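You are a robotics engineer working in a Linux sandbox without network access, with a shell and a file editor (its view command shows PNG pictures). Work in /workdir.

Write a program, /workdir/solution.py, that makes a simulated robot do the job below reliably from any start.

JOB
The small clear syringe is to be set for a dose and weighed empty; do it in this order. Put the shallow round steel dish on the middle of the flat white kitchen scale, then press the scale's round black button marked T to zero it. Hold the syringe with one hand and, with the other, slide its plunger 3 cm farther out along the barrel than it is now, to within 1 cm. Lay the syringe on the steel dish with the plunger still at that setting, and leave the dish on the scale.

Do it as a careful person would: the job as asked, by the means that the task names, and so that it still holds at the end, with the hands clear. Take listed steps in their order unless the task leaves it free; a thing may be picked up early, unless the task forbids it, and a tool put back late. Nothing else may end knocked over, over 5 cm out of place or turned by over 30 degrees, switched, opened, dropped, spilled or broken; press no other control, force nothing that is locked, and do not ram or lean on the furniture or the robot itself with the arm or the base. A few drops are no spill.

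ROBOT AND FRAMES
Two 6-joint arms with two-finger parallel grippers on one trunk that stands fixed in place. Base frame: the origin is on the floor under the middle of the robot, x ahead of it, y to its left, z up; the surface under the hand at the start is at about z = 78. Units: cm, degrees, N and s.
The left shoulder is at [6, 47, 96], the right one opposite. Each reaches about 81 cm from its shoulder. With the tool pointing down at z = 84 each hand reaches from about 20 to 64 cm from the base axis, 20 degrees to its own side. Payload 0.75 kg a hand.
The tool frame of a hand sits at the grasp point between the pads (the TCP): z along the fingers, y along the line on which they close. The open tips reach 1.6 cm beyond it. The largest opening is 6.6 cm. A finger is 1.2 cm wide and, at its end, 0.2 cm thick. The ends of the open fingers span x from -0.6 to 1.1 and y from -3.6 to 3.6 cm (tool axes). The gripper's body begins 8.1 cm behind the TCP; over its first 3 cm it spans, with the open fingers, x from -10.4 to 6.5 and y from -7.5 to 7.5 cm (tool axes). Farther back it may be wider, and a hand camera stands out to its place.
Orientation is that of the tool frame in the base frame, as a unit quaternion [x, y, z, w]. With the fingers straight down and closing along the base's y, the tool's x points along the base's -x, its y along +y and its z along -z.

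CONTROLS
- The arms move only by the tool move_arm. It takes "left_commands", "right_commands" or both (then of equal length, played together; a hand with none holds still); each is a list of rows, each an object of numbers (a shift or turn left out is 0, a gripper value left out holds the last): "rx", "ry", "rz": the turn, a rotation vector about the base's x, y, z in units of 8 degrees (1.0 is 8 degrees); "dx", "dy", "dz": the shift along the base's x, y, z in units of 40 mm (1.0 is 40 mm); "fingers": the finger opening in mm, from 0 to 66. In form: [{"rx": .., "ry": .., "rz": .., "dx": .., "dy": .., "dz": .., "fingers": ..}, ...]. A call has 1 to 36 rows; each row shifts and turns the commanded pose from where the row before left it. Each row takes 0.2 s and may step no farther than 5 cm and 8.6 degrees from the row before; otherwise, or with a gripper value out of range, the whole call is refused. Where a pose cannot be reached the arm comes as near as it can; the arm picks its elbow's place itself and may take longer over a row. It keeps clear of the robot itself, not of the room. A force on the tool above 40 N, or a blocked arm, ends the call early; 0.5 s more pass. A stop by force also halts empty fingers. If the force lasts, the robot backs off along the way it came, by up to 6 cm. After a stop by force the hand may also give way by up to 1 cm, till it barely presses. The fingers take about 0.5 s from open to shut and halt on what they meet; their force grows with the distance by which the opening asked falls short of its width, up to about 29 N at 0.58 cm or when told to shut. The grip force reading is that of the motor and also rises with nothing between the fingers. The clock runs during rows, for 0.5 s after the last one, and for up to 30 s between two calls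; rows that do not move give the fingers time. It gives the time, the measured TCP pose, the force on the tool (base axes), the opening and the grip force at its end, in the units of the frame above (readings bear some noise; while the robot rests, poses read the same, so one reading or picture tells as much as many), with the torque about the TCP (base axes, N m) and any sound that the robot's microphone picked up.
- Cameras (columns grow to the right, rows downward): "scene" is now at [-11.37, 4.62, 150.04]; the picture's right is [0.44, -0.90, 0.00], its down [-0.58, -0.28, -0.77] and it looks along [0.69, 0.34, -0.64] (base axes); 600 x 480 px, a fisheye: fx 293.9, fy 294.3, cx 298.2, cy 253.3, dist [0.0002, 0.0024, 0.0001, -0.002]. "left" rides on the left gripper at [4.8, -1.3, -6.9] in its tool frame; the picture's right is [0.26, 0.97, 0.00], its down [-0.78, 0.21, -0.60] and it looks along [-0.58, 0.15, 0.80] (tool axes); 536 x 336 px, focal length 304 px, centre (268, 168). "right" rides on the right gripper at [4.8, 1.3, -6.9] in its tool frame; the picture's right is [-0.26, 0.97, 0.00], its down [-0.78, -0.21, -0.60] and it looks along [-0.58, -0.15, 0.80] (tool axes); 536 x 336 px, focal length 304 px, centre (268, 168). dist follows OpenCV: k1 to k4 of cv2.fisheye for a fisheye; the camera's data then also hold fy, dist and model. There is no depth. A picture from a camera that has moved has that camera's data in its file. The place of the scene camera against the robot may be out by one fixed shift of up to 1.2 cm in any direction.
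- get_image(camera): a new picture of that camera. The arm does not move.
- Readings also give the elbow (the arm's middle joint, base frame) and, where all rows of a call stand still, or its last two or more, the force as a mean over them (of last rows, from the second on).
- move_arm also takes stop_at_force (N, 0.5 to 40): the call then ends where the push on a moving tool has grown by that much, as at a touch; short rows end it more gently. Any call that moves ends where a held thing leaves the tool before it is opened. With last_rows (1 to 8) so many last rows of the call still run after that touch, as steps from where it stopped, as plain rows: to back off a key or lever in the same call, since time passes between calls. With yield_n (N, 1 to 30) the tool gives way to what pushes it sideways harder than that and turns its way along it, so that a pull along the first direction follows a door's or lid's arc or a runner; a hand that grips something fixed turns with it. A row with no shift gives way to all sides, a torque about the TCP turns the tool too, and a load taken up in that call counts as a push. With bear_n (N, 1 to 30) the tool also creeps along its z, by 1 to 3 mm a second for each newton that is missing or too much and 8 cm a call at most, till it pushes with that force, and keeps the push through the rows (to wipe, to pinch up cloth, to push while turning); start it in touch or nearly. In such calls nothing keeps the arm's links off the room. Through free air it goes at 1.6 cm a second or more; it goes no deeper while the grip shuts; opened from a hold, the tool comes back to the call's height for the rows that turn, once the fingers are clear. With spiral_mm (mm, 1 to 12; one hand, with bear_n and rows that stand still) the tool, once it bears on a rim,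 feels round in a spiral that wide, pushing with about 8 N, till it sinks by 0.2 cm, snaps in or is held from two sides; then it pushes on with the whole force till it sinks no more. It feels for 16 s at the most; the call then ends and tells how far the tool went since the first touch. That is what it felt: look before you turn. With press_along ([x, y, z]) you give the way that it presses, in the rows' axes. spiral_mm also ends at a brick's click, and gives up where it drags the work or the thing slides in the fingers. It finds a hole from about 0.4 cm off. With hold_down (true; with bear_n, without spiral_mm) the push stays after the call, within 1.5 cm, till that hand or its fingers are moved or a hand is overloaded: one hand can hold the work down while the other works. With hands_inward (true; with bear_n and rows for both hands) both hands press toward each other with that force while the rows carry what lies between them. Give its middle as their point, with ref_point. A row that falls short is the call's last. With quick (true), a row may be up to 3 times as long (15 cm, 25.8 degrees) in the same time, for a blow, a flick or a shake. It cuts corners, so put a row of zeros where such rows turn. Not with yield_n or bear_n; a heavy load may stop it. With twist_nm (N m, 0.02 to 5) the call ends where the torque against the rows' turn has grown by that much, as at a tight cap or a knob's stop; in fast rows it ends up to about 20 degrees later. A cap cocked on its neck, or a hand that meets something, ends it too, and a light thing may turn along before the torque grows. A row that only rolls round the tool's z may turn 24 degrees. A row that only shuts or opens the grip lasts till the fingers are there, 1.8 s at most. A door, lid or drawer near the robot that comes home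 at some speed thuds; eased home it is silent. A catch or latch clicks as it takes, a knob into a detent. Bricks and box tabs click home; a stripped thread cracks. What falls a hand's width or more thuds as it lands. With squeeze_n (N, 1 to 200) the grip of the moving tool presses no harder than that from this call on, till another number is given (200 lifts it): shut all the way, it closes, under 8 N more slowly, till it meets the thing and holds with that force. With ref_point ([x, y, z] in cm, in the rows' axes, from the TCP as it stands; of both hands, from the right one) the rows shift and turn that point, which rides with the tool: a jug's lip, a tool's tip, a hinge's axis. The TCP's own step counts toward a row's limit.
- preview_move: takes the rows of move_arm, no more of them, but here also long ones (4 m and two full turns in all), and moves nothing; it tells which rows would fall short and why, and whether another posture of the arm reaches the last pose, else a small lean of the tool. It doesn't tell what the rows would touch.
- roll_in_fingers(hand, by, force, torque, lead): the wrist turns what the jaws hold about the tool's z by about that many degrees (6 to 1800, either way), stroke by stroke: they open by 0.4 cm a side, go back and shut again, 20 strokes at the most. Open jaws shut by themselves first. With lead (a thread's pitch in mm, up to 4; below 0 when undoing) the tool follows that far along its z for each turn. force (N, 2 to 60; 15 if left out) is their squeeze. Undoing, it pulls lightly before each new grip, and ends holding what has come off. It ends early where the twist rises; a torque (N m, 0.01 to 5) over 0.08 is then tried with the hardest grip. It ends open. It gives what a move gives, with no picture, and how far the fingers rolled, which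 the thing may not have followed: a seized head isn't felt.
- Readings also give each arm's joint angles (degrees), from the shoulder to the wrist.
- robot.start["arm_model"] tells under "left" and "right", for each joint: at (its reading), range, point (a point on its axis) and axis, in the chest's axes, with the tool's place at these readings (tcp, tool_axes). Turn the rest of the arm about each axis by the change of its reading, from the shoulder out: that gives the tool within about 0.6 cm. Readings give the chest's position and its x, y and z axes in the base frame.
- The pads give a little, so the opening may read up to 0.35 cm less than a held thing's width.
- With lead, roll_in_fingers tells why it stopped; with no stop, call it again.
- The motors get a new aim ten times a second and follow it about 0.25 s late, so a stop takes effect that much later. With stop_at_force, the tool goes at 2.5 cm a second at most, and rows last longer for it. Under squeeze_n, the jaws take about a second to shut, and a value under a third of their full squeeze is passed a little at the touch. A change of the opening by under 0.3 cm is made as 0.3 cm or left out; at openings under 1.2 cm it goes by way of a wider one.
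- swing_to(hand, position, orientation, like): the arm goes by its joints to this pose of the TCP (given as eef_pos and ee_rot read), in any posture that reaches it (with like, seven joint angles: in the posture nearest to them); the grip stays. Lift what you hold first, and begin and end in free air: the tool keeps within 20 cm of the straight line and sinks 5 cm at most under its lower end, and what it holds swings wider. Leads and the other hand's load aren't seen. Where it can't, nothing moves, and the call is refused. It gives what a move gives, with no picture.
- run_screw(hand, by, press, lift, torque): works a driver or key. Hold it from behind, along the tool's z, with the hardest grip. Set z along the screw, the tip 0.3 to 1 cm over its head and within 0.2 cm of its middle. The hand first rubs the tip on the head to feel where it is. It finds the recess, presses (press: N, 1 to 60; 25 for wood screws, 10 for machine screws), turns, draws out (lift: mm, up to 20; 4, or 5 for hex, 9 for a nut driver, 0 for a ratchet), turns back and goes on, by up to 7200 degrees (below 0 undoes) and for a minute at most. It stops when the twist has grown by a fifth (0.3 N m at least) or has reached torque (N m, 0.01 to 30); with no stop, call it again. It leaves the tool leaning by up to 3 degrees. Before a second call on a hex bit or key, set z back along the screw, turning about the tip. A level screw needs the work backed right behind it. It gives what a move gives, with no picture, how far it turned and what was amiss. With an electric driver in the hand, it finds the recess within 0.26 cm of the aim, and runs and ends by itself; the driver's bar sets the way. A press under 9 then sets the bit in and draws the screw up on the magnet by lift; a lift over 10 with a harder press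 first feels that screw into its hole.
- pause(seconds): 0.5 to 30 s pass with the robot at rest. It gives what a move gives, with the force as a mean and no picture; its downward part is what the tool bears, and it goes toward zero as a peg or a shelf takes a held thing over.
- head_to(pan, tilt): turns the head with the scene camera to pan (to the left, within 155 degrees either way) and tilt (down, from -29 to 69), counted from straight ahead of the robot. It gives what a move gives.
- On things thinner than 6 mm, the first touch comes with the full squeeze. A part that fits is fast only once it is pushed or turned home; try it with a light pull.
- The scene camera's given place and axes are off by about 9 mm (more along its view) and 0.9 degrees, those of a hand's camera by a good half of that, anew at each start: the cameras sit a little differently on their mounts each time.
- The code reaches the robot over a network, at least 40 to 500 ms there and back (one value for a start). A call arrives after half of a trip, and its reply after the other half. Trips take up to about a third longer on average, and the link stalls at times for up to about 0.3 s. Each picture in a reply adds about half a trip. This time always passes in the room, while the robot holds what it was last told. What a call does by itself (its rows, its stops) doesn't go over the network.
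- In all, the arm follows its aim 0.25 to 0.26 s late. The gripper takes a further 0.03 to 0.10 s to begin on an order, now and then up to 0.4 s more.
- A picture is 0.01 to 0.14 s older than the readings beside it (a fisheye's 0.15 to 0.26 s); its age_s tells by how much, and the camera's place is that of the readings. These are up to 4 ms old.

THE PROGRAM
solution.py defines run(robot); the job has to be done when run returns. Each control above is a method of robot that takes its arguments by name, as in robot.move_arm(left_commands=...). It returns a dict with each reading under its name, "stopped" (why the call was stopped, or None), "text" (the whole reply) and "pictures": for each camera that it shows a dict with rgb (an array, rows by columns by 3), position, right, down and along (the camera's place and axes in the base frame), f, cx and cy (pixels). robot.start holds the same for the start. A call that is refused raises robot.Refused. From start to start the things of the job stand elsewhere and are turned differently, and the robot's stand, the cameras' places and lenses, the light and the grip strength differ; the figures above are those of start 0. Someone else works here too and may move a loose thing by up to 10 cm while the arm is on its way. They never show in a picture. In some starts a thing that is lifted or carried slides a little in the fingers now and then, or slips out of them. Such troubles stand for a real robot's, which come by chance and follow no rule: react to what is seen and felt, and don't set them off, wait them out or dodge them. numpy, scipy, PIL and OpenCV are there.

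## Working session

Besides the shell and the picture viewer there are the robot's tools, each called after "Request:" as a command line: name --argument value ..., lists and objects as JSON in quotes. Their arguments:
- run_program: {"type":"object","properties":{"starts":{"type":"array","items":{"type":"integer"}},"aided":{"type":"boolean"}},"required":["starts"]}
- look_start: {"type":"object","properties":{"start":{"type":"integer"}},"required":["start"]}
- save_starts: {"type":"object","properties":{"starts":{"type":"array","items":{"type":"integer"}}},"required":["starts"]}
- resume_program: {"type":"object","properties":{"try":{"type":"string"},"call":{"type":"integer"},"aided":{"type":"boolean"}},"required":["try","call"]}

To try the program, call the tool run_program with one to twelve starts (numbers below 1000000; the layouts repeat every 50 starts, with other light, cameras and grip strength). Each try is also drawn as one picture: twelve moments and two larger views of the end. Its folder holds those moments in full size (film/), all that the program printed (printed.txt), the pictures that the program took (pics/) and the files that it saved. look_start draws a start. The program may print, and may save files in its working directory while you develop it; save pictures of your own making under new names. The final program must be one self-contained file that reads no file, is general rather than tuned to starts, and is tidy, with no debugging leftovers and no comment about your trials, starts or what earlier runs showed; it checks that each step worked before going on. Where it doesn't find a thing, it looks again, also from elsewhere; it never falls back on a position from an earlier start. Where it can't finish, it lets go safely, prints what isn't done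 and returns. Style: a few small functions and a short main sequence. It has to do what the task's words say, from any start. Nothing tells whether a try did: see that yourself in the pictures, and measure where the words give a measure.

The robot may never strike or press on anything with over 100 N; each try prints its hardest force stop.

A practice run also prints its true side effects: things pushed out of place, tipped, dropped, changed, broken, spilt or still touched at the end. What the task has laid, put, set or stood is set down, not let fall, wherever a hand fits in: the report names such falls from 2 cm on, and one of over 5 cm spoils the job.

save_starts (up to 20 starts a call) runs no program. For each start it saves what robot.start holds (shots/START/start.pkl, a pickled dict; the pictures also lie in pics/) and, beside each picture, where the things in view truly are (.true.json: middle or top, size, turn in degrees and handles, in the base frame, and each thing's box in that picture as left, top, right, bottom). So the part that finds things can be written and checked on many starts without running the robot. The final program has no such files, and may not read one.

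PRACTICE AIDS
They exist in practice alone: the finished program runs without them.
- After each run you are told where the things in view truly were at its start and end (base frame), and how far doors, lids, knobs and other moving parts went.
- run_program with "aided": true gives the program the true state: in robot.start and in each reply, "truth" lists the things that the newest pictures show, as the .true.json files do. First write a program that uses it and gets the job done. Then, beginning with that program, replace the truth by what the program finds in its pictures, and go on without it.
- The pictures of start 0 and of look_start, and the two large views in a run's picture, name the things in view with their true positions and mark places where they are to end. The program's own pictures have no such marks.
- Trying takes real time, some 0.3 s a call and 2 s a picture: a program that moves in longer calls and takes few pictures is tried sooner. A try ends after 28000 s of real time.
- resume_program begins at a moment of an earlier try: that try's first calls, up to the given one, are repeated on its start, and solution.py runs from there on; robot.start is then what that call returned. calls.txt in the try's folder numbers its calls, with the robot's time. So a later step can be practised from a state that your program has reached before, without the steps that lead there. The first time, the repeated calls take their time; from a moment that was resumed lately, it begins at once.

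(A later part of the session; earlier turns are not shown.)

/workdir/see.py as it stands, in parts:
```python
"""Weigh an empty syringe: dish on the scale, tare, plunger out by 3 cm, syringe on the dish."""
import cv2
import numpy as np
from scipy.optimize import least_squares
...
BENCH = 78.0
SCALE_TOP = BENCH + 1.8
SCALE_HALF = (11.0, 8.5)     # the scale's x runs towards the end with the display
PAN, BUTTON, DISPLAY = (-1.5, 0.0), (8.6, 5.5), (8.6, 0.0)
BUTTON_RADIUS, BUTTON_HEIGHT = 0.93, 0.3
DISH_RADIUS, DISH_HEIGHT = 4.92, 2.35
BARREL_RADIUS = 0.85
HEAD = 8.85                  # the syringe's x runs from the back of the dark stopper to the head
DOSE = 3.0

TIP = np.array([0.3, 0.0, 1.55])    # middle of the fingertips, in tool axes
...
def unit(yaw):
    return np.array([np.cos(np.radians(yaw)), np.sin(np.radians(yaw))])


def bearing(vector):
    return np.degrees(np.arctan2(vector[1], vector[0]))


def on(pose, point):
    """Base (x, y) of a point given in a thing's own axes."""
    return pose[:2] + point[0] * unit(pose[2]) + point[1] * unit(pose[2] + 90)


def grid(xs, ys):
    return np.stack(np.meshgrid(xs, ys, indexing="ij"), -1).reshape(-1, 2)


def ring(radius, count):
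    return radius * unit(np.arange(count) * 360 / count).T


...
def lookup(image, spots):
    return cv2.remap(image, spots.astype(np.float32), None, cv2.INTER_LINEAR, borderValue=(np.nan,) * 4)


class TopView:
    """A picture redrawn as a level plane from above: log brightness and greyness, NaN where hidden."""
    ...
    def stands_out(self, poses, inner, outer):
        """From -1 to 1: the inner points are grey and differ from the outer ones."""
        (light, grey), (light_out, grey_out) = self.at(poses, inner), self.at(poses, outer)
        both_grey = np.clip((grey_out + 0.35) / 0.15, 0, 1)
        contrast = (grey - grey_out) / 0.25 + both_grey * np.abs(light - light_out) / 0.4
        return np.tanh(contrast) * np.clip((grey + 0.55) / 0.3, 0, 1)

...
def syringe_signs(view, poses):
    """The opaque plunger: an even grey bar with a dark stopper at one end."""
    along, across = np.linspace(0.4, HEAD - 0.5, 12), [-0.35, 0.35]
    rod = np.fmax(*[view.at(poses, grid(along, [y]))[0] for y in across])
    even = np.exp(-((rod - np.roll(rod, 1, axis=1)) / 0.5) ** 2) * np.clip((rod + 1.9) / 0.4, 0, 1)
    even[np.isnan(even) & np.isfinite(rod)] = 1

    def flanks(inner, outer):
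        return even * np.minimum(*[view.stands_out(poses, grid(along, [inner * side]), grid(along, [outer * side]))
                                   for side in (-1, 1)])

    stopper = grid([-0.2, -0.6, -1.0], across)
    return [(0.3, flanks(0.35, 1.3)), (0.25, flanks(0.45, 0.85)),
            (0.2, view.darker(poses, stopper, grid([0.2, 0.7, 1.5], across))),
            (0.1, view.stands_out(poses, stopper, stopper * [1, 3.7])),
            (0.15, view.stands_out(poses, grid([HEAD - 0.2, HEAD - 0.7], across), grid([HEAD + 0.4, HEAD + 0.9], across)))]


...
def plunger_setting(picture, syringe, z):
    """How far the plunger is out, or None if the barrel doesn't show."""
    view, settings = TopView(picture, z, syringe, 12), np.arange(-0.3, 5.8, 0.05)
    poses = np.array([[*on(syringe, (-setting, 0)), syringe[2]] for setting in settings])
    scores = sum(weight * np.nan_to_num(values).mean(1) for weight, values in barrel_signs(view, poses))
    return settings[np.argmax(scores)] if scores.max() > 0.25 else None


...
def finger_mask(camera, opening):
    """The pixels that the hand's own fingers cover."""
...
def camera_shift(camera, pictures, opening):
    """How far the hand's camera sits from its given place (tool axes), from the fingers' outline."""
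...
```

View /workdir/start0/pics/000_scene.png

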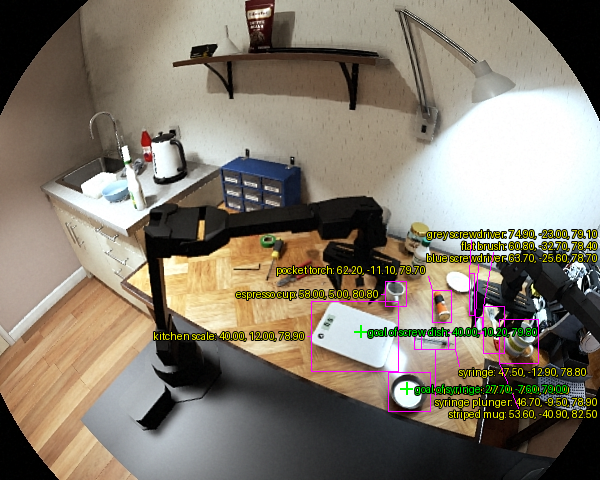

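```bash
cd /workdir && cp act.py act_old.py && cat > act.py <<'EOF'


# ---------------------------------------------------------------- hands

class Setback(Exception):
    """A step didn't work out and has to be tried again."""


def attitude(yaw, lean):
    """Fingers down, the camera facing along yaw, then the fingers swung towards the level vector lean."""
    return (Rot.from_rotvec([lean[1], -lean[0], 0], degrees=True) * Rot.from_euler("z", yaw, degrees=True)
            * Rot.from_quat([0, 1, 0, 0]))


def with_axes(picture):
    return dict(picture, position=np.array(picture["position"]), hidden=np.zeros(picture["rgb"].shape[:2], bool),
                axes=np.array([picture["right"], picture["down"], picture["along"]]).T)


class Hand:
    """One arm. Its aim is the commanded fingertips' place, yaw and lean: (x, y, z, yaw, lean x, lean y)."""

    def __init__(self, robot, side):
        self.robot, self.side = robot, side
        self.sign = 1 if side == "left" else -1
        self.shoulder, self.rest = np.array([6.0, 47 * self.sign, 96]), np.array([29.0, 35 * self.sign, 99])
        self.skew, self.shift, self.rise = Rot.identity(), np.zeros(3), 0.0
        self.taken_from = None
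        self.note(robot.start)
        self.sent = tcp, rot = self.read
        self.aim = np.r_[self.tip, bearing(rot.apply([-1, 0, 0])), 0, 0]
        picture = with_axes(robot.start["pictures"][side])
        self.camera = dict(picture, position=rot.inv().apply(picture["position"] - tcp),
                           axes=rot.inv().as_matrix() @ picture["axes"])

    @property
    def tip(self):
        return self.read[0] + (self.skew * self.read[1]).apply(TIP) + [0, 0, self.rise]

    def note(self, reply):
        self.reply, self.opening = reply, reply[self.side + "_grip_width"]
        self.read = np.array(reply[self.side + "_eef_pos"]), Rot.from_quat(reply[self.side + "_ee_rot"])

    def play(self, rows, **options):
        for first in range(0, len(rows), 36):
            self.note(self.robot.move_arm(**{self.side + "_commands": rows[first:first + 36]}, **options))
            if self.reply["stopped"]:
                self.sent, self.aim[:3] = self.read, self.tip
                raise Setback(f"the {self.side} hand was stopped: {self.reply['stopped']}")

    def send(self, aim, pace=3.0):
        """Command a straight move, at up to pace cm a row."""
        way = aim - self.aim
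        count = int(np.ceil(max(np.linalg.norm(way[:3]) / pace, np.abs(way[3:]).sum() / 7, 1)))
        rows = []
        for stop in np.linspace(self.aim, aim, count + 1)[1:]:
            rot = attitude(stop[3], stop[4:])
            tcp, rot = stop[:3] - rot.apply(TIP) - [0, 0, self.rise], self.skew.inv() * rot
            step = np.r_[(tcp - self.sent[0]) / 4, (rot * self.sent[1].inv()).as_rotvec(degrees=True) / 8]
            parts = int(max(np.linalg.norm(step[:3]), np.linalg.norm(step[3:]))) + 1
            rows += [dict(zip(("dx", "dy", "dz", "rx", "ry", "rz"), map(float, step / parts)))] * parts
            self.sent = tcp, rot
        self.aim = np.array(aim, float)
        self.play(rows)

    def nudge(self, way, pace=1.0):
        self.send(self.aim + [*way, 0, 0, 0], pace)

    def fingers(self, opening, squeeze=200):
        self.play([{"fingers": 10.0 * opening}] * 3, squeeze_n=squeeze)

    def travel(self, tip, yaw, lean=(0, 0), level=BENCH + 10):
        """Take the empty hand to a pose by way of a safe level."""
        level = max(level, tip[2])
        if self.tip[2] < level - 1.5:
            self.nudge([0, 0, level + 0.5 - self.aim[2]], 3)
        self.send(np.r_[tip[:2], level, yaw, lean])
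        if tip[2] < level:
            self.nudge([0, 0, tip[2] - level], 3)

    def carry(self, place, yaw, lean, level):
        """Take a held thing to a place, no higher than it has to be."""
        for _ in range(4):
            if self.tip[2] < level - 0.3:
                self.nudge([0, 0, level - self.tip[2]])
        self.send(np.r_[place[:2], self.aim[2], yaw, lean], 1.5)

    def park(self):
        if np.abs(self.aim[:2] - self.rest[:2]).max() > 1:
            self.travel(self.rest, 0)

    def creep(self, target, stride=1.5):
        """Come down on a place in short steps, steering by the readings, since the joints stick."""
        for _ in range(4 + int(abs(target[2] - self.tip[2]) / stride)):
            error = target - self.tip
            if np.linalg.norm(error[:2]) < 0.15 and error[2] > -0.15:
                break
            self.nudge([*error[:2], np.clip(error[2], -stride, 0)])

    def touch(self, target, push=0.4, doubt=1.0):
        """Come down till something near the target's height holds the hand up by push."""
        self.creep(target + [0, 0, doubt + 0.2])
        held_up = 0.0
        while held_up < push + 1.5 * (self.tip[2] > target[2] + doubt) and self.tip[2] > target[2] - doubt:
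            height = self.tip[2]
            self.nudge([*(target - self.tip)[:2] * (held_up < 0.2), -0.3], 0.15)
            lack = 0.3 - (height - self.tip[2])
            held_up = held_up + lack if lack > 0.15 else 0.0
        if abs(self.tip[2] - target[2]) > doubt:
            raise Setback(f"the {self.side} hand met nothing at the height it expected")

    def grip(self, place, z, opening, widths):
        """Set the parted fingertips lightly on the surface at height z, and close them on a thing there."""
        self.fingers(opening)
        lowest = np.abs((self.skew * self.read[1]).as_matrix()[2, :2]) @ [0.6, opening / 2 + 0.1]
        self.touch(np.r_[place, z + lowest], doubt=1.3)
        error = z + lowest - self.tip[2]
        self.fingers(0, SQUEEZE)
        if not widths[0] <= self.opening <= widths[1]:
            raise Setback(f"the {self.side} hand didn't close on the thing")
        self.rise += error
        self.aim[2] += error
        self.taken_from = np.r_[self.tip, self.aim[3:]]
        return self.tip[2] - z

    def let_go(self):
        self.taken_from = None
        self.fingers(3.6)
        self.nudge([0, 0, 7], 1.5)
        self.fingers(OPEN)

    def radial(self, place):
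        return bearing(place[:2] - self.shoulder[:2])

    def stretch(self, tip, lean=(0, 0)):
        """Distance from the shoulder to the wrist."""
        return np.linalg.norm(tip - attitude(0, lean).apply([0, 0, WRIST]) - self.shoulder)

    def lean_for(self, tip):
        """The least outward lean that brings a place within easy reach, as far as the hand's body allows."""
        leans = np.arange(0, 31, 3)[:, None] * unit(self.radial(tip))
        return next((lean for lean in leans if self.stretch(tip, lean) < EASY_REACH), leans[-1])

    def look(self):
        """A picture from the hand's camera, with the camera's pose corrected."""
        picture = with_axes(self.robot.get_image(camera=self.side)["pictures"][self.side])
        rot = Rot.from_matrix(picture["axes"] @ self.camera["axes"].T)
        tcp = picture["position"] - rot.apply(self.camera["position"]) + [0, 0, self.rise]
        place = self.camera["position"] + self.shift
        return dict(picture, tcp=tcp, position=tcp + (self.skew * rot).apply(place),
                    axes=self.skew.as_matrix() @ picture["axes"],
                    hidden=finger_mask(dict(self.camera, position=place), self.opening))

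    def view(self, point, yaw=None, lean=None, gap=12.0):
        """Stand back from a point so that it shows between the open fingertips, and take a picture."""
        yaw = self.radial(point) if yaw is None else yaw
        lean = self.lean_for(point + [*-5 * unit(yaw), 10]) if lean is None else lean
        ray = attitude(yaw, lean).apply(TIP - self.camera["position"])
        self.travel(point - gap * ray / np.linalg.norm(ray), yaw, lean)
        return self.look()

    def calibrate(self, place):
        """Learn the camera's seat from the fingers and the hand's true attitude from the bench's grain."""
        pictures = []
        for offset in ((0, 0, 14), (-6, 5, 16), (1, 8, 19), (4, -2, 17), (-4, -4, 14)):
            tip = np.r_[place, BENCH] + offset * np.array([1, self.sign, 1])
            self.travel(tip, self.radial(place), self.lean_for(tip))
            pictures.append(self.look())
            if len(pictures) >= 3:
                shift, outline = camera_shift(self.camera, pictures, self.opening)
                seated = [dict(picture, position=picture["position"] + picture["axes"] @ self.camera["axes"].T @ shift)
                          for picture in pictures]
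                skew, spots = hand_skew(seated)
                if outline > 0.4 and spots > 60:
                    break
        self.shift, self.skew = shift, skew


# ---------------------------------------------------------------- finding things

class Rig:
    """The robot's two hands and what it knows of the job."""

    def __init__(self, robot):
        self.robot = robot
        self.left, self.right = Hand(robot, "left"), Hand(robot, "right")
        self.scale = self.dish = self.syringe = self.setting = None

    def take(self, hand):
        """Make room for one hand."""
        (self.right if hand is self.left else self.left).park()
        return hand

    def scene(self, pan=0, tilt=50):
        self.left.park()
        self.right.park()
        self.robot.head_to(pan=pan, tilt=tilt)
        self.robot.pause(seconds=0.5)
        return with_axes(self.robot.get_image(camera="scene")["pictures"]["scene"])


def guesses(rig, known, signs, z, turn, step):
    """Places worth a close look: where the thing was last, where the scene camera sees its like, then everywhere."""
    if known is not None:
        yield known[:2]
    for pan, tilt in ((0, 50), (-15, 56)):
        for pose, fit, _ in matches(rig.scene(pan, tilt), signs, z, np.r_[WORK_MIDDLE, 0], 28, turn, step)[:3]:
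            if fit > 0.2 and pose[0] < 66:
                yield pose[:2]
    yield from grid([28, 40, 52], [-30, -18, -6, 6, 18])


def inspect(hand, place, signs, z, middle, turn, step, least):
    """The thing's pose from a centred close look near a place; None if it isn't there."""
    for _ in range(3):
        found = matches(hand.view(np.r_[place, z]), signs, z, np.r_[place, 0], 8, turn, step)
        if not found or found[0][1] < 0.8 * least:
            return None
        pose, fit, sight = found[0]
        if fit > least and sight > 0.6 and np.linalg.norm(on(pose, middle) - place) < 2.5:
            return pose
        place = on(pose, middle)
    return None


def confirm(hand, pose, signs, z, turn, least, radius=1.5):
    """The thing's pose as seen from where the hand is now; a setback if it is no longer there."""
    found = matches(hand.look(), signs, z, pose, radius, turn, (0.25, 4))
    if not found or found[0][1] < least or found[0][2] < 0.15:
        raise Setback("a thing is no longer where it was seen")
    return found[0][0]


def ground(rig, place):
    """Height of what a thing at this place lies on: the scale or the bench."""
    offset = place[:2] - rig.scale[:2]
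    inside = np.abs([offset @ unit(rig.scale[2]), offset @ unit(rig.scale[2] + 90)]) < SCALE_HALF
    return SCALE_TOP if inside.all() else BENCH


def find_scale(rig):
    for place in guesses(rig, rig.scale, scale_signs, SCALE_TOP, 180, (1.2, 8)):
        pose = inspect(rig.take(rig.left), place, scale_signs, SCALE_TOP, (0, 0), 180, (1, 8), 0.65)
        if pose is not None:
            rig.scale = pose
            return
    raise Setback("the scale wasn't found")


def find_dish(rig):
    """Sets the dish's pose, and gives the hand that saw it and can reach it."""
    for place in guesses(rig, rig.dish, dish_signs, BENCH + DISH_HEIGHT, 0, (0.5, 5)):
        hand = rig.take(rig.left if dish_stretch(rig.left, place) < FULL_REACH else rig.right)
        pose = inspect(hand, place, dish_signs, ground(rig, place) + DISH_HEIGHT, (0, 0), 0, (0.3, 5), 0.5)
        if pose is not None:
            rig.dish = pose
            return hand
    raise Setback("the dish wasn't found")


def find_syringe(rig):
    """Sets the syringe's pose, and gives the hand that saw it."""
    known = None if rig.syringe is None else on(rig.syringe, MIDDLE)
    for place in guesses(rig, known, bar_signs, BENCH + BARREL_RADIUS, 90, (0.5, 7.5)):
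        hand = rig.take(rig.right if place[1] < 0 else rig.left)
        pose = inspect(hand, place, syringe_signs, ground(rig, place) + BARREL_RADIUS, MIDDLE, 180, (0.45, 6), 0.65)
        if pose is not None:
            rig.syringe = np.r_[pose[:2], (pose[2] - STAGE_YAW + 180) % 360 - 180 + STAGE_YAW]
            return hand
    raise Setback("the syringe wasn't found")


def bare_spot(rig, outline, cost, thing):
    """The place with most bare bench round an outline, less a cost. The points of thing don't count as taken."""
    picture = rig.scene()
    view = TopView(picture, BENCH, WORK_MIDDLE, 36)
    light = np.nan_to_num(view.image[..., 0], nan=-9)
    taken = ((light < -1.5) | (cv2.morphologyEx(light, cv2.MORPH_BLACKHAT, np.ones((15, 15))) > 0.3)).astype(np.uint8)
    scale = matches(picture, scale_signs, SCALE_TOP, rig.scale, 5, 8, (0.6, 4))
    corner = view.corner + (rig.scale - scale[0][0])[:2] if scale else view.corner
    for point in thing:
        cv2.circle(taken, np.int32((point - corner) / view.cell), int(3.5 / view.cell), 0, -1)
    corners = [on(rig.scale, point) for point in np.array([[1, 1], [1, -1], [-1, -1], [-1, 1]]) * SCALE_HALF]
    cv2.fillPoly(taken, [np.int32((corners - corner) / view.cell)], 1)
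    room = cv2.distanceTransform(1 - taken, cv2.DIST_L2, 5) * view.cell
    places = grid(np.arange(25, 52.0), np.arange(-25, 16.0))
    clearance = np.nan_to_num(lookup(room, (places[:, None] + outline - corner) / view.cell)).min(1)
    return places[np.argmax(np.minimum(clearance, 6) - [cost(np.r_[place, BENCH]) for place in places])]


# ---------------------------------------------------------------- the job

def prepare(rig):
    for hand in (rig.right, rig.left):
        hand.fingers(OPEN)
        rig.take(hand).calibrate(np.array([32, 12 * hand.sign - 4]))


def dish_grip(hand, place):
    """Fingertips' place, yaw and lean that pinch the dish's wall on the side nearest the shoulder."""
    outward = hand.radial(place)
    return place[:2] - PINCH_RADIUS * unit(outward), outward + 90 * hand.sign, DISH_SLOPE * unit(outward)


def dish_stretch(hand, place):
    spot, _, lean = dish_grip(hand, place)
    return hand.stretch(np.r_[spot, BENCH + 3], lean)


def move_dish(rig, hand, goal):
    """Carry the dish by its wall to a place and set it down there."""
    z = ground(rig, rig.dish)
    spot, yaw, lean = dish_grip(hand, rig.dish)
    hand.travel(np.r_[spot, z + 5.5], yaw, lean)
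    rig.dish = confirm(hand, rig.dish, dish_signs, z + DISH_HEIGHT, 0, 0.4)
    held = hand.grip(dish_grip(hand, rig.dish)[0], z, 3.2, (0, 0.8))
    rig.dish = np.r_[goal, 0]
    spot, yaw, lean = dish_grip(hand, goal)
    hand.carry(spot, yaw, lean, SCALE_TOP + held + 2)
    hand.touch(np.r_[spot, ground(rig, goal) + held], push=0.3)
    hand.let_go()


def place_dish(rig):
    for _ in range(4):
        find_scale(rig)
        hand, goal = find_dish(rig), on(rig.scale, PAN)
        if np.linalg.norm(rig.dish[:2] - goal) < 1.2:
            return
        if dish_stretch(hand, goal) > FULL_REACH:
            goal = bare_spot(rig, ring(3, 8), lambda place: max(dish_stretch(rig.left, place), dish_stretch(hand, place), 54),
                             rig.dish[:2] + ring(3, 8))
        move_dish(rig, hand, goal)
    raise Setback("the dish isn't on the middle of the scale")


def shows_zero(rig):
    for gap in (9, 12):
        zero = reads_zero(rig.take(rig.left).view(np.r_[on(rig.scale, DISPLAY), SCALE_TOP], gap=gap), rig.scale)
        if zero is not None:
            return zero
    raise Setback("the display can't be read")


def tare(rig):
    place_dish(rig)
    hand, z = rig.left, SCALE_TOP + BUTTON_HEIGHT
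    for push in (0.6, 1.0, 1.5):
        tip = np.r_[on(rig.scale, BUTTON), z]
        hand.travel(tip + [0, 0, 3.5], hand.radial(tip), hand.lean_for(tip))
        hand.fingers(0, SQUEEZE)
        tip[:2] = confirm(hand, np.r_[tip[:2], 0], button_signs, z, 0, 0.5)[:2]
        hand.touch(tip, push)
        hand.nudge([0, 0, 6])
        hand.fingers(OPEN)
        if shows_zero(rig):
            return
    raise Setback("the scale doesn't show zero")


def grip_syringe(rig, hand, along, yaw, lean):
    """Close a hand on the lying syringe at a point along it; gives the fingertips' height over its underside."""
    z = ground(rig, on(rig.syringe, MIDDLE))
    hand.travel(np.r_[on(rig.syringe, (along, 0)), z + 4.5], yaw, lean)
    rig.syringe = confirm(hand, rig.syringe, syringe_signs, z + BARREL_RADIUS, 12, 0.5)
    return hand.grip(on(rig.syringe, (along, 0)) + 0.55 * np.tan(np.radians(lean)), z, 3.8, (0.8, 2.1))


def move_syringe(rig, hand, goal, lean):
    """Lay the syringe down in another pose on the bench."""
    start, end = on(rig.syringe, BALANCE), on(goal, BALANCE)
    ways = [(rig.syringe[2] + 180 * half, goal[2] - rig.syringe[2] + 360 * extra)
            for half in range(-3, 4) for extra in (-1, 0, 1)]
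    yaw, turn = min(ways, key=lambda way: max(abs(way[0] - hand.radial(start)), abs(sum(way) - hand.radial(end))))
    held = grip_syringe(rig, hand, BALANCE[0], yaw, lean)
    rig.syringe = goal
    hand.carry(end, yaw + turn, lean, SCALE_TOP + held + 1.5)
    hand.touch(np.r_[end, BENCH + held], push=0.3)
    hand.let_go()


def overreach(rig, spot):
    """By how much the hands would have to stretch to work on a syringe staged with its stopper here."""
    return max(rig.left.stretch(spot, HOLD_TILT * unit(STAGE_YAW)) - 54,
               rig.right.stretch(spot + [*HEAD * unit(STAGE_YAW), 0], -PULL_TILT * unit(STAGE_YAW)) - 50, 0)


def stage_syringe(rig):
    """Bring the syringe to where both hands can work on it, with its plunger towards the right hand."""
    for _ in range(4):
        hand = find_syringe(rig)
        here = np.r_[rig.syringe[:2], ground(rig, on(rig.syringe, MIDDLE))]
        if abs(rig.syringe[2] - STAGE_YAW) < 10 and overreach(rig, here) < 2.5 and here[2] == BENCH:
            return
        lean = hand.lean_for(np.r_[on(rig.syringe, BALANCE), here[2]])
        yaw = rig.syringe[2] if lean.any() else STAGE_YAW    # a leaning hand only fetches it nearer
        along = np.linspace(-4, HEAD + DOSE, 9)[:, None]

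        def cost(spot):
            reach = max(hand.stretch(spot) - 53, 0) + (0 if lean.any() else overreach(rig, spot))
            return reach + 0.05 * np.linalg.norm(spot - here)

        spot = bare_spot(rig, along * unit(yaw), cost, here[:2] + along[:-2] * unit(rig.syringe[2]))
        move_syringe(rig, hand, np.r_[spot, yaw], lean)
    raise Setback("the syringe doesn't lie where both hands reach it")


def measure(rig, z=BENCH + BARREL_RADIUS):
    """Look straight down on the staged syringe: sets its pose, and gives the plunger's setting."""
    hand, yaw = rig.take(rig.right), rig.syringe[2]
    for gap in (11, 14):
        picture = hand.view(np.r_[on(rig.syringe, (1, 0)), z], yaw, -PULL_TILT * unit(yaw), gap)
        found = matches(picture, syringe_signs, z, rig.syringe, 4, 24, (0.4, 4))
        if found and found[0][1] > 0.65:
            rig.syringe = found[0][0]
            setting = plunger_setting(picture, rig.syringe, z)
            if setting is not None:
                return setting
    raise Setback("the plunger's setting can't be seen")


def slide_plunger(rig, by):
    """The left hand holds the barrel while the right one slides the plunger along it."""
    left, right, yaw = rig.left, rig.right, rig.syringe[2]
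    right.nudge([*16 * unit(yaw), 0], 3)
    grip_syringe(rig, left, -0.3, yaw + 180, HOLD_TILT * unit(yaw))
    grip_syringe(rig, right, HEAD - 0.2, yaw, -PULL_TILT * unit(yaw))
    left.note(right.reply)
    way = np.r_[unit(rig.syringe[2]), 0]
    goal = right.tip - left.tip + by * way
    right.nudge([0, 0, 1.0])
    for _ in range(10):
        error = left.tip + goal - right.tip
        if abs(error @ way) < 0.12:
            break
        right.nudge(np.clip(error, -0.8, 0.8), 0.3)
        left.note(right.reply)
    rig.syringe = rig.syringe + by * way
    right.let_go()
    right.nudge(8 * way, 3)
    left.let_go()


def set_dose(rig):
    stage_syringe(rig)
    for _ in range(5):
        setting = measure(rig)
        if rig.setting is None:
            rig.setting = setting + DOSE
        if abs(rig.setting - setting) < 0.4:
            return
        slide_plunger(rig, rig.setting - setting)
    raise Setback("the plunger isn't at its setting")


def lay_syringe(rig):
    """Lay the syringe across the dish's rim."""
    place_dish(rig)
    hand, yaw = rig.left, rig.syringe[2]
    lean, rim = HOLD_TILT * unit(yaw), SCALE_TOP + DISH_HEIGHT
    held = grip_syringe(rig, hand, 0.6, yaw + 180, lean)
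    hand.carry(rig.dish, yaw + 180, lean, rim + held + 1.8)
    rig.dish = confirm(hand, rig.dish, dish_signs, rim, 0, 0.3)
    rig.syringe = np.r_[rig.dish[:2] - 0.4 * unit(yaw), yaw]
    hand.touch(np.r_[rig.dish[:2] + 0.4 * unit(yaw), rim + held], push=0.3)
    hand.let_go()


def check_result(rig):
    find_scale(rig)
    rig.left.view(np.r_[rig.dish[:2], SCALE_TOP + DISH_HEIGHT])
    shows_zero(rig)


def weigh_syringe(rig):
    set_dose(rig)
    lay_syringe(rig)
    check_result(rig)


def recover(rig):
    """Put back whatever is still held, and draw the hands clear."""
    for hand in (rig.right, rig.left):
        with suppress(Setback):
            if hand.taken_from is not None and hand.opening > 0.05 and np.linalg.norm(hand.tip - hand.taken_from[:3]) > 4:
                hand.carry(hand.taken_from, hand.taken_from[3], hand.taken_from[4:], hand.tip[2])
                hand.touch(hand.taken_from[:3])
        with suppress(Setback):
            if hand.opening < OPEN - 0.5:
                hand.let_go()


def attempt(rig, step, tries=4):
    for _ in range(tries):
        try:
            step(rig)
            return True
        except Setback as setback:
            print("Setback:", setback)
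            recover(rig)
    return False


def run(robot):
    rig = Rig(robot)
    steps = [(prepare, "getting the hands ready"), (tare, "dish on the scale and zeroed"),
             (weigh_syringe, "plunger set and syringe on the dish")]
    while steps and attempt(rig, steps[0][0]):
        steps.pop(0)
    with suppress(Setback):
        rig.right.park()
        rig.left.park()
    print("Not done: " + "; ".join(name for _, name in steps) if steps else "Done.")
EOF
python3 - <<'EOF'
s=open('/workdir/see.py').read()
s=s.replace('import cv2\nimport numpy','from contextlib import suppress\n\nimport cv2\nimport numpy')
s=s.replace('''DOSE = 3.0
''','''DISH_SLOPE, PINCH_RADIUS = 23, 4.2
MIDDLE, BALANCE = (3.7, 0), (1.5, 0)    # of the plunger; where the barrel is taken
DOSE = 3.0

WORK_MIDDLE = (42, -2)
WRIST, EASY_REACH, FULL_REACH = 21.5, 56.5, 58.5
OPEN, SQUEEZE = 6.6, 20
STAGE_YAW, HOLD_TILT, PULL_TILT = -90, 22, 30
''')
s=s.replace('''(0.15, view.stands_out(poses, grid([HEAD - 0.2, HEAD - 0.7], across), grid([HEAD + 0.4, HEAD + 0.9], across)))]''',
'''(0.15, view.stands_out(poses, grid([HEAD - 0.15, HEAD - 0.7], across), grid([HEAD + 0.2, HEAD + 0.8], across)))]''')
open('/workdir/see.py','w').write(s)
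EOF
cat > dev.py <<'EOF'


# ======================= development hooks (not part of the final program)
import pickle, time, traceback, sys
np.set_printoptions(precision=2, suppress=True, linewidth=200)
_LOG = open("log.txt", "w")
_ST = dict(calls=0, pics=0, t=0.0, depth=0, truth={}, PICS=[])
def _p(*a):
    print(f"[{_ST['calls']:3d} {_ST['t']:6.1f}]" + "  " * _ST['depth'], *a, file=_LOG, flush=True)
class _Proxy:
    def __init__(s, r): s._r = r; s.start = r.start; s.Refused = r.Refused
    def __getattr__(s, n):
        f = getattr(s._r, n)
        def g(**k):
            o = f(**k); _ST['calls'] += 1
            _ST['t'] = o.get('time_s', _ST['t'])
            if n == 'get_image':
                _ST['pics'] += 1
                for t in o.get('truth') or []: _ST['truth'][t['name']] = t
            txt = o.get('text', '')
            extra = [l for l in txt.split('\n') if not l.startswith(('left_', 'right_', 'time_s', 'chest', 'head pan'))]
            if n == 'move_arm' and (o.get('stopped') or any(w in txt for w in ('sound', 'short', 'reach'))): _p('   TEXT', extra)
            return o
        return g
def _fmt(x):
    if isinstance(x, Hand): return x.side
    if isinstance(x, (Rig, dict)) or callable(x): return getattr(x, '__name__', '.')
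    if isinstance(x, float): return f"{x:.2f}"
    if isinstance(x, (list, tuple)): return '(' + ', '.join(map(_fmt, x)) + ')'
    return str(x)
def _trace(f, after=None):
    def g(*a, **k):
        _p(f.__name__, *map(_fmt, a), *[f'{n}={_fmt(v)}' for n, v in k.items()]); _ST['depth'] += 1
        try:
            r = f(*a, **k)
            if r is not None: _p('->', _fmt(r))
            if after: after(*a)
            return r
        except Setback as e:
            _p('SETBACK', e); raise
        finally: _ST['depth'] -= 1
    g.__name__ = f.__name__
    return g
def _tr(*names):
    def after(*a):
        for n in names:
            t = _ST['truth'].get(n)
            if t: _p('   truth', n, t.get('centre'), t.get('yaw'))
    return after
_play = Hand.play
def _play2(s, rows, **k):
    try: _play(s, rows, **k)
    finally:
        err = (s.read[1] * s.sent[1].inv()).as_rotvec(degrees=True)
        _p(f". {s.side[0]} n={len(rows)} aim", s.aim, 'tip', s.tip, 'd', s.tip - s.aim[:3], 'rot', err.round(1), 'F', s.reply[s.side + '_contact_force'], 'w', s.opening, s.reply[s.side + '_grasp_force'])
Hand.play = _play2
_matches = matches
def matches(picture, signs, z, *a, **k):
    t = time.time(); r = _matches(picture, signs, z, *a, **k)
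    _p('matches', signs.__name__, f'z={z:.2f}', [(p.round(2).tolist(), round(float(f), 2), round(float(s), 2)) for p, f, s in r[:3]], f'{time.time() - t:.1f}s')
    _ST['PICS'].append(dict(call=_ST['calls'], pic=picture, signs=signs.__name__, z=z, args=a, found=r, truth=dict(_ST['truth'])))
    return r
_rz = reads_zero
def reads_zero(picture, scale):
    r = _rz(picture, scale); _ST['PICS'].append(dict(call=_ST['calls'], pic=picture, signs='zero', scale=scale, found=r)); return r
for _n in 'grip touch let_go carry view'.split(): setattr(Hand, _n, _trace(getattr(Hand, _n)))
Hand.calibrate = _trace(Hand.calibrate, lambda s, *a: _p('shift', s.shift, 'skew', s.skew.as_rotvec(degrees=True)))
_A = dict(find_scale=_tr('kitchen scale'), find_dish=_tr('screw dish'), find_syringe=_tr('syringe', 'syringe plunger'), measure=_tr('syringe', 'syringe plunger'),
          confirm=_tr('screw dish', 'syringe', 'syringe plunger', 'kitchen scale tare button'))
for _n in ('find_scale find_dish find_syringe confirm bare_spot prepare move_dish place_dish shows_zero tare grip_syringe move_syringe stage_syringe measure '
           'slide_plunger set_dose lay_syringe check_result recover camera_shift plunger_setting').split():
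    if _n in globals(): globals()[_n] = _trace(globals()[_n], _A.get(_n))
_hs = hand_skew
def hand_skew(p):
    r = _hs(p); _p('hand_skew', r[0].as_rotvec(degrees=True), r[1]); _ST['PICS'].append(dict(call=_ST['calls'], signs='skew', pics=p, found=r)); return r
_run = run
def run(robot):
    try: _run(_Proxy(robot))
    except Exception: traceback.print_exc(file=sys.stdout)
    print('calls', _ST['calls'], 'pics', _ST['pics'], 'time', _ST['t'])
    pickle.dump(_ST['PICS'], open('pics.pkl', 'wb'))
EOF
cat > build.sh <<'EOF'
#!/bin/sh
cd /workdir
if [ "$1" = final ]; then cat see.py act.py > solution.py; else cat see.py act.py dev.py > solution.py; fi
python3 -m py_compile solution.py && wc -l solution.py
EOF
chmod +x build.sh; cp solution.py collect.py; ./build.sh
```

```text
894 solution.py
```

Request:
run_program --starts '[0]' --aided true

```text
start 0: the program ran to its end; ended at 181 s after 153 calls; force stops 0; side effects: none; picture: runs/005_start0/film.png
truly, at the start (base frame, cm): screw dish middle [27.7, -7.6, 79.2], turned 39.0 degrees; kitchen scale pan top [40.0, 10.2, 79.8], turned 180.0 degrees; kitchen scale tare button middle [34.5, 20.6, 79.9], slid to -0.0 (shut 0.0, open 0.2); syringe middle [47.5, -12.9, 78.8], turned 103.0 degrees; syringe plunger middle [46.7, -9.5, 78.9], slid to 1.0 (shut 0.0, open 5.4); kitchen scale middle [40.0, 12.0, 78.9], turned 180.0 degrees; torch switch middle [61.3, -11.5, 81.6], slid to -0.0 (shut 0.0, open 0.6); pocket torch middle [62.2, -11.1, 79.7], turned 20.0 degrees; blue screwdriver middle [63.7, -25.6, 78.7], turned -172.0 degrees; striped mug middle [53.6, -40.9, 82.5], turned -149.0 degrees; espresso cup middle [58.0, 5.0, 80.8], turned -160.0 degrees; flat brush middle [60.8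, -32.7, 78.4], turned -170.0 degrees; casing screw middle [55.7, 28.7, 78.2], turned -20.0 degrees; casing screw middle [58.6, 26.9, 78.2], turned -125.0 degrees; grey screwdriver middle [74.9, -23.0, 79.1], turned -178.0 degrees; espresso cup middle [66.0, 10.0, 80.8], turned -90.0 degrees
truly, at the end (base frame, cm): screw dish middle [27.7, -7.6, 79.2], turned 39.0 degrees; kitchen scale pan top [40.0, 10.2, 79.8], turned 180.0 degrees; kitchen scale tare button middle [34.5, 20.6, 79.9], slid to -0.0 (shut 0.0, open 0.2); syringe middle [47.5, -12.9, 78.8], turned 103.0 degrees; syringe plunger middle [46.7, -9.5, 78.9], slid to 1.0 (shut 0.0, open 5.4); striped mug middle [53.6, -40.9, 82.5], turned -149.0 degrees; drip grid middle [41.0, -59.9, 81.3], turned 180.0 degrees; hex key middle [50.5, 56.5, 78.2], turned -65.0 degrees; pliers middle [55.2, 39.2, 78.8], turned 158.0 degrees; drip tray middle [50.2, -61.2, 80.5], slid to 11.5 (shut 0.0, open 23.0); flat screwdriver middle [58.0, 49.5, 79.5], turned -163.0 degrees; flat brush middle [60.8, -32.7, 78.4], turned -170.0 degrees; blue screwdriver middle [63.7, -25.6, 78.7], turned -172.0 degrees; kitchen scale middle [40.0, 12.0, 78.9], turned 180.0 degrees; grounds box middle [54.0, -62.4, 83.3], turned 180.0 degrees; casing screw middle [58.6, 26.9, 78.2], turned -125.0 degrees
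truly, parts that move: kitchen scale tare button slides from 0 (shut) to 2 (open) mm: -0 at the start, -0 to -0 on the way, -0 at the end; syringe plunger slides from 0 (shut) to 54 (open) mm: 10 at the start, 10 to 10 on the way, 10 at the end; torch switch slides from 0 (shut) to 6 (open) mm: -0 at the start, -0 to -0 on the way, -0 at the end; coffee spout slides from 0 (shut) to 12 (open) mm: 0 at the start, 0 to 0 on the way, 0 at the end; coffee key slides from 0 (shut) to 2 (open) mm: -0 at the start, -0 to -0 on the way, -0 at the end; rinse key slides from 0 (shut) to 2 (open) mm: -0 at the start, -0 to -0 on the way, -0 at the end; drip tray slides from 0 (shut) to 230 (open) mm: 115 at the start, 115 to 115 on the way, 115 at the end; aroma dial turns from 0 (shut) to 120 (open) degrees: 0 at the start, 0 to 0 on the way, 0 at the end
Setback: the scale wasn't found
Setback: a thing is no longer where it was seen
Setback: a thing is no longer where it was seen
Setback: a thing is no longer where it was seen
Not done: dish on the scale and zeroed; plunger set and syringe on the dish
calls 153 pics 53 time 180.7
```

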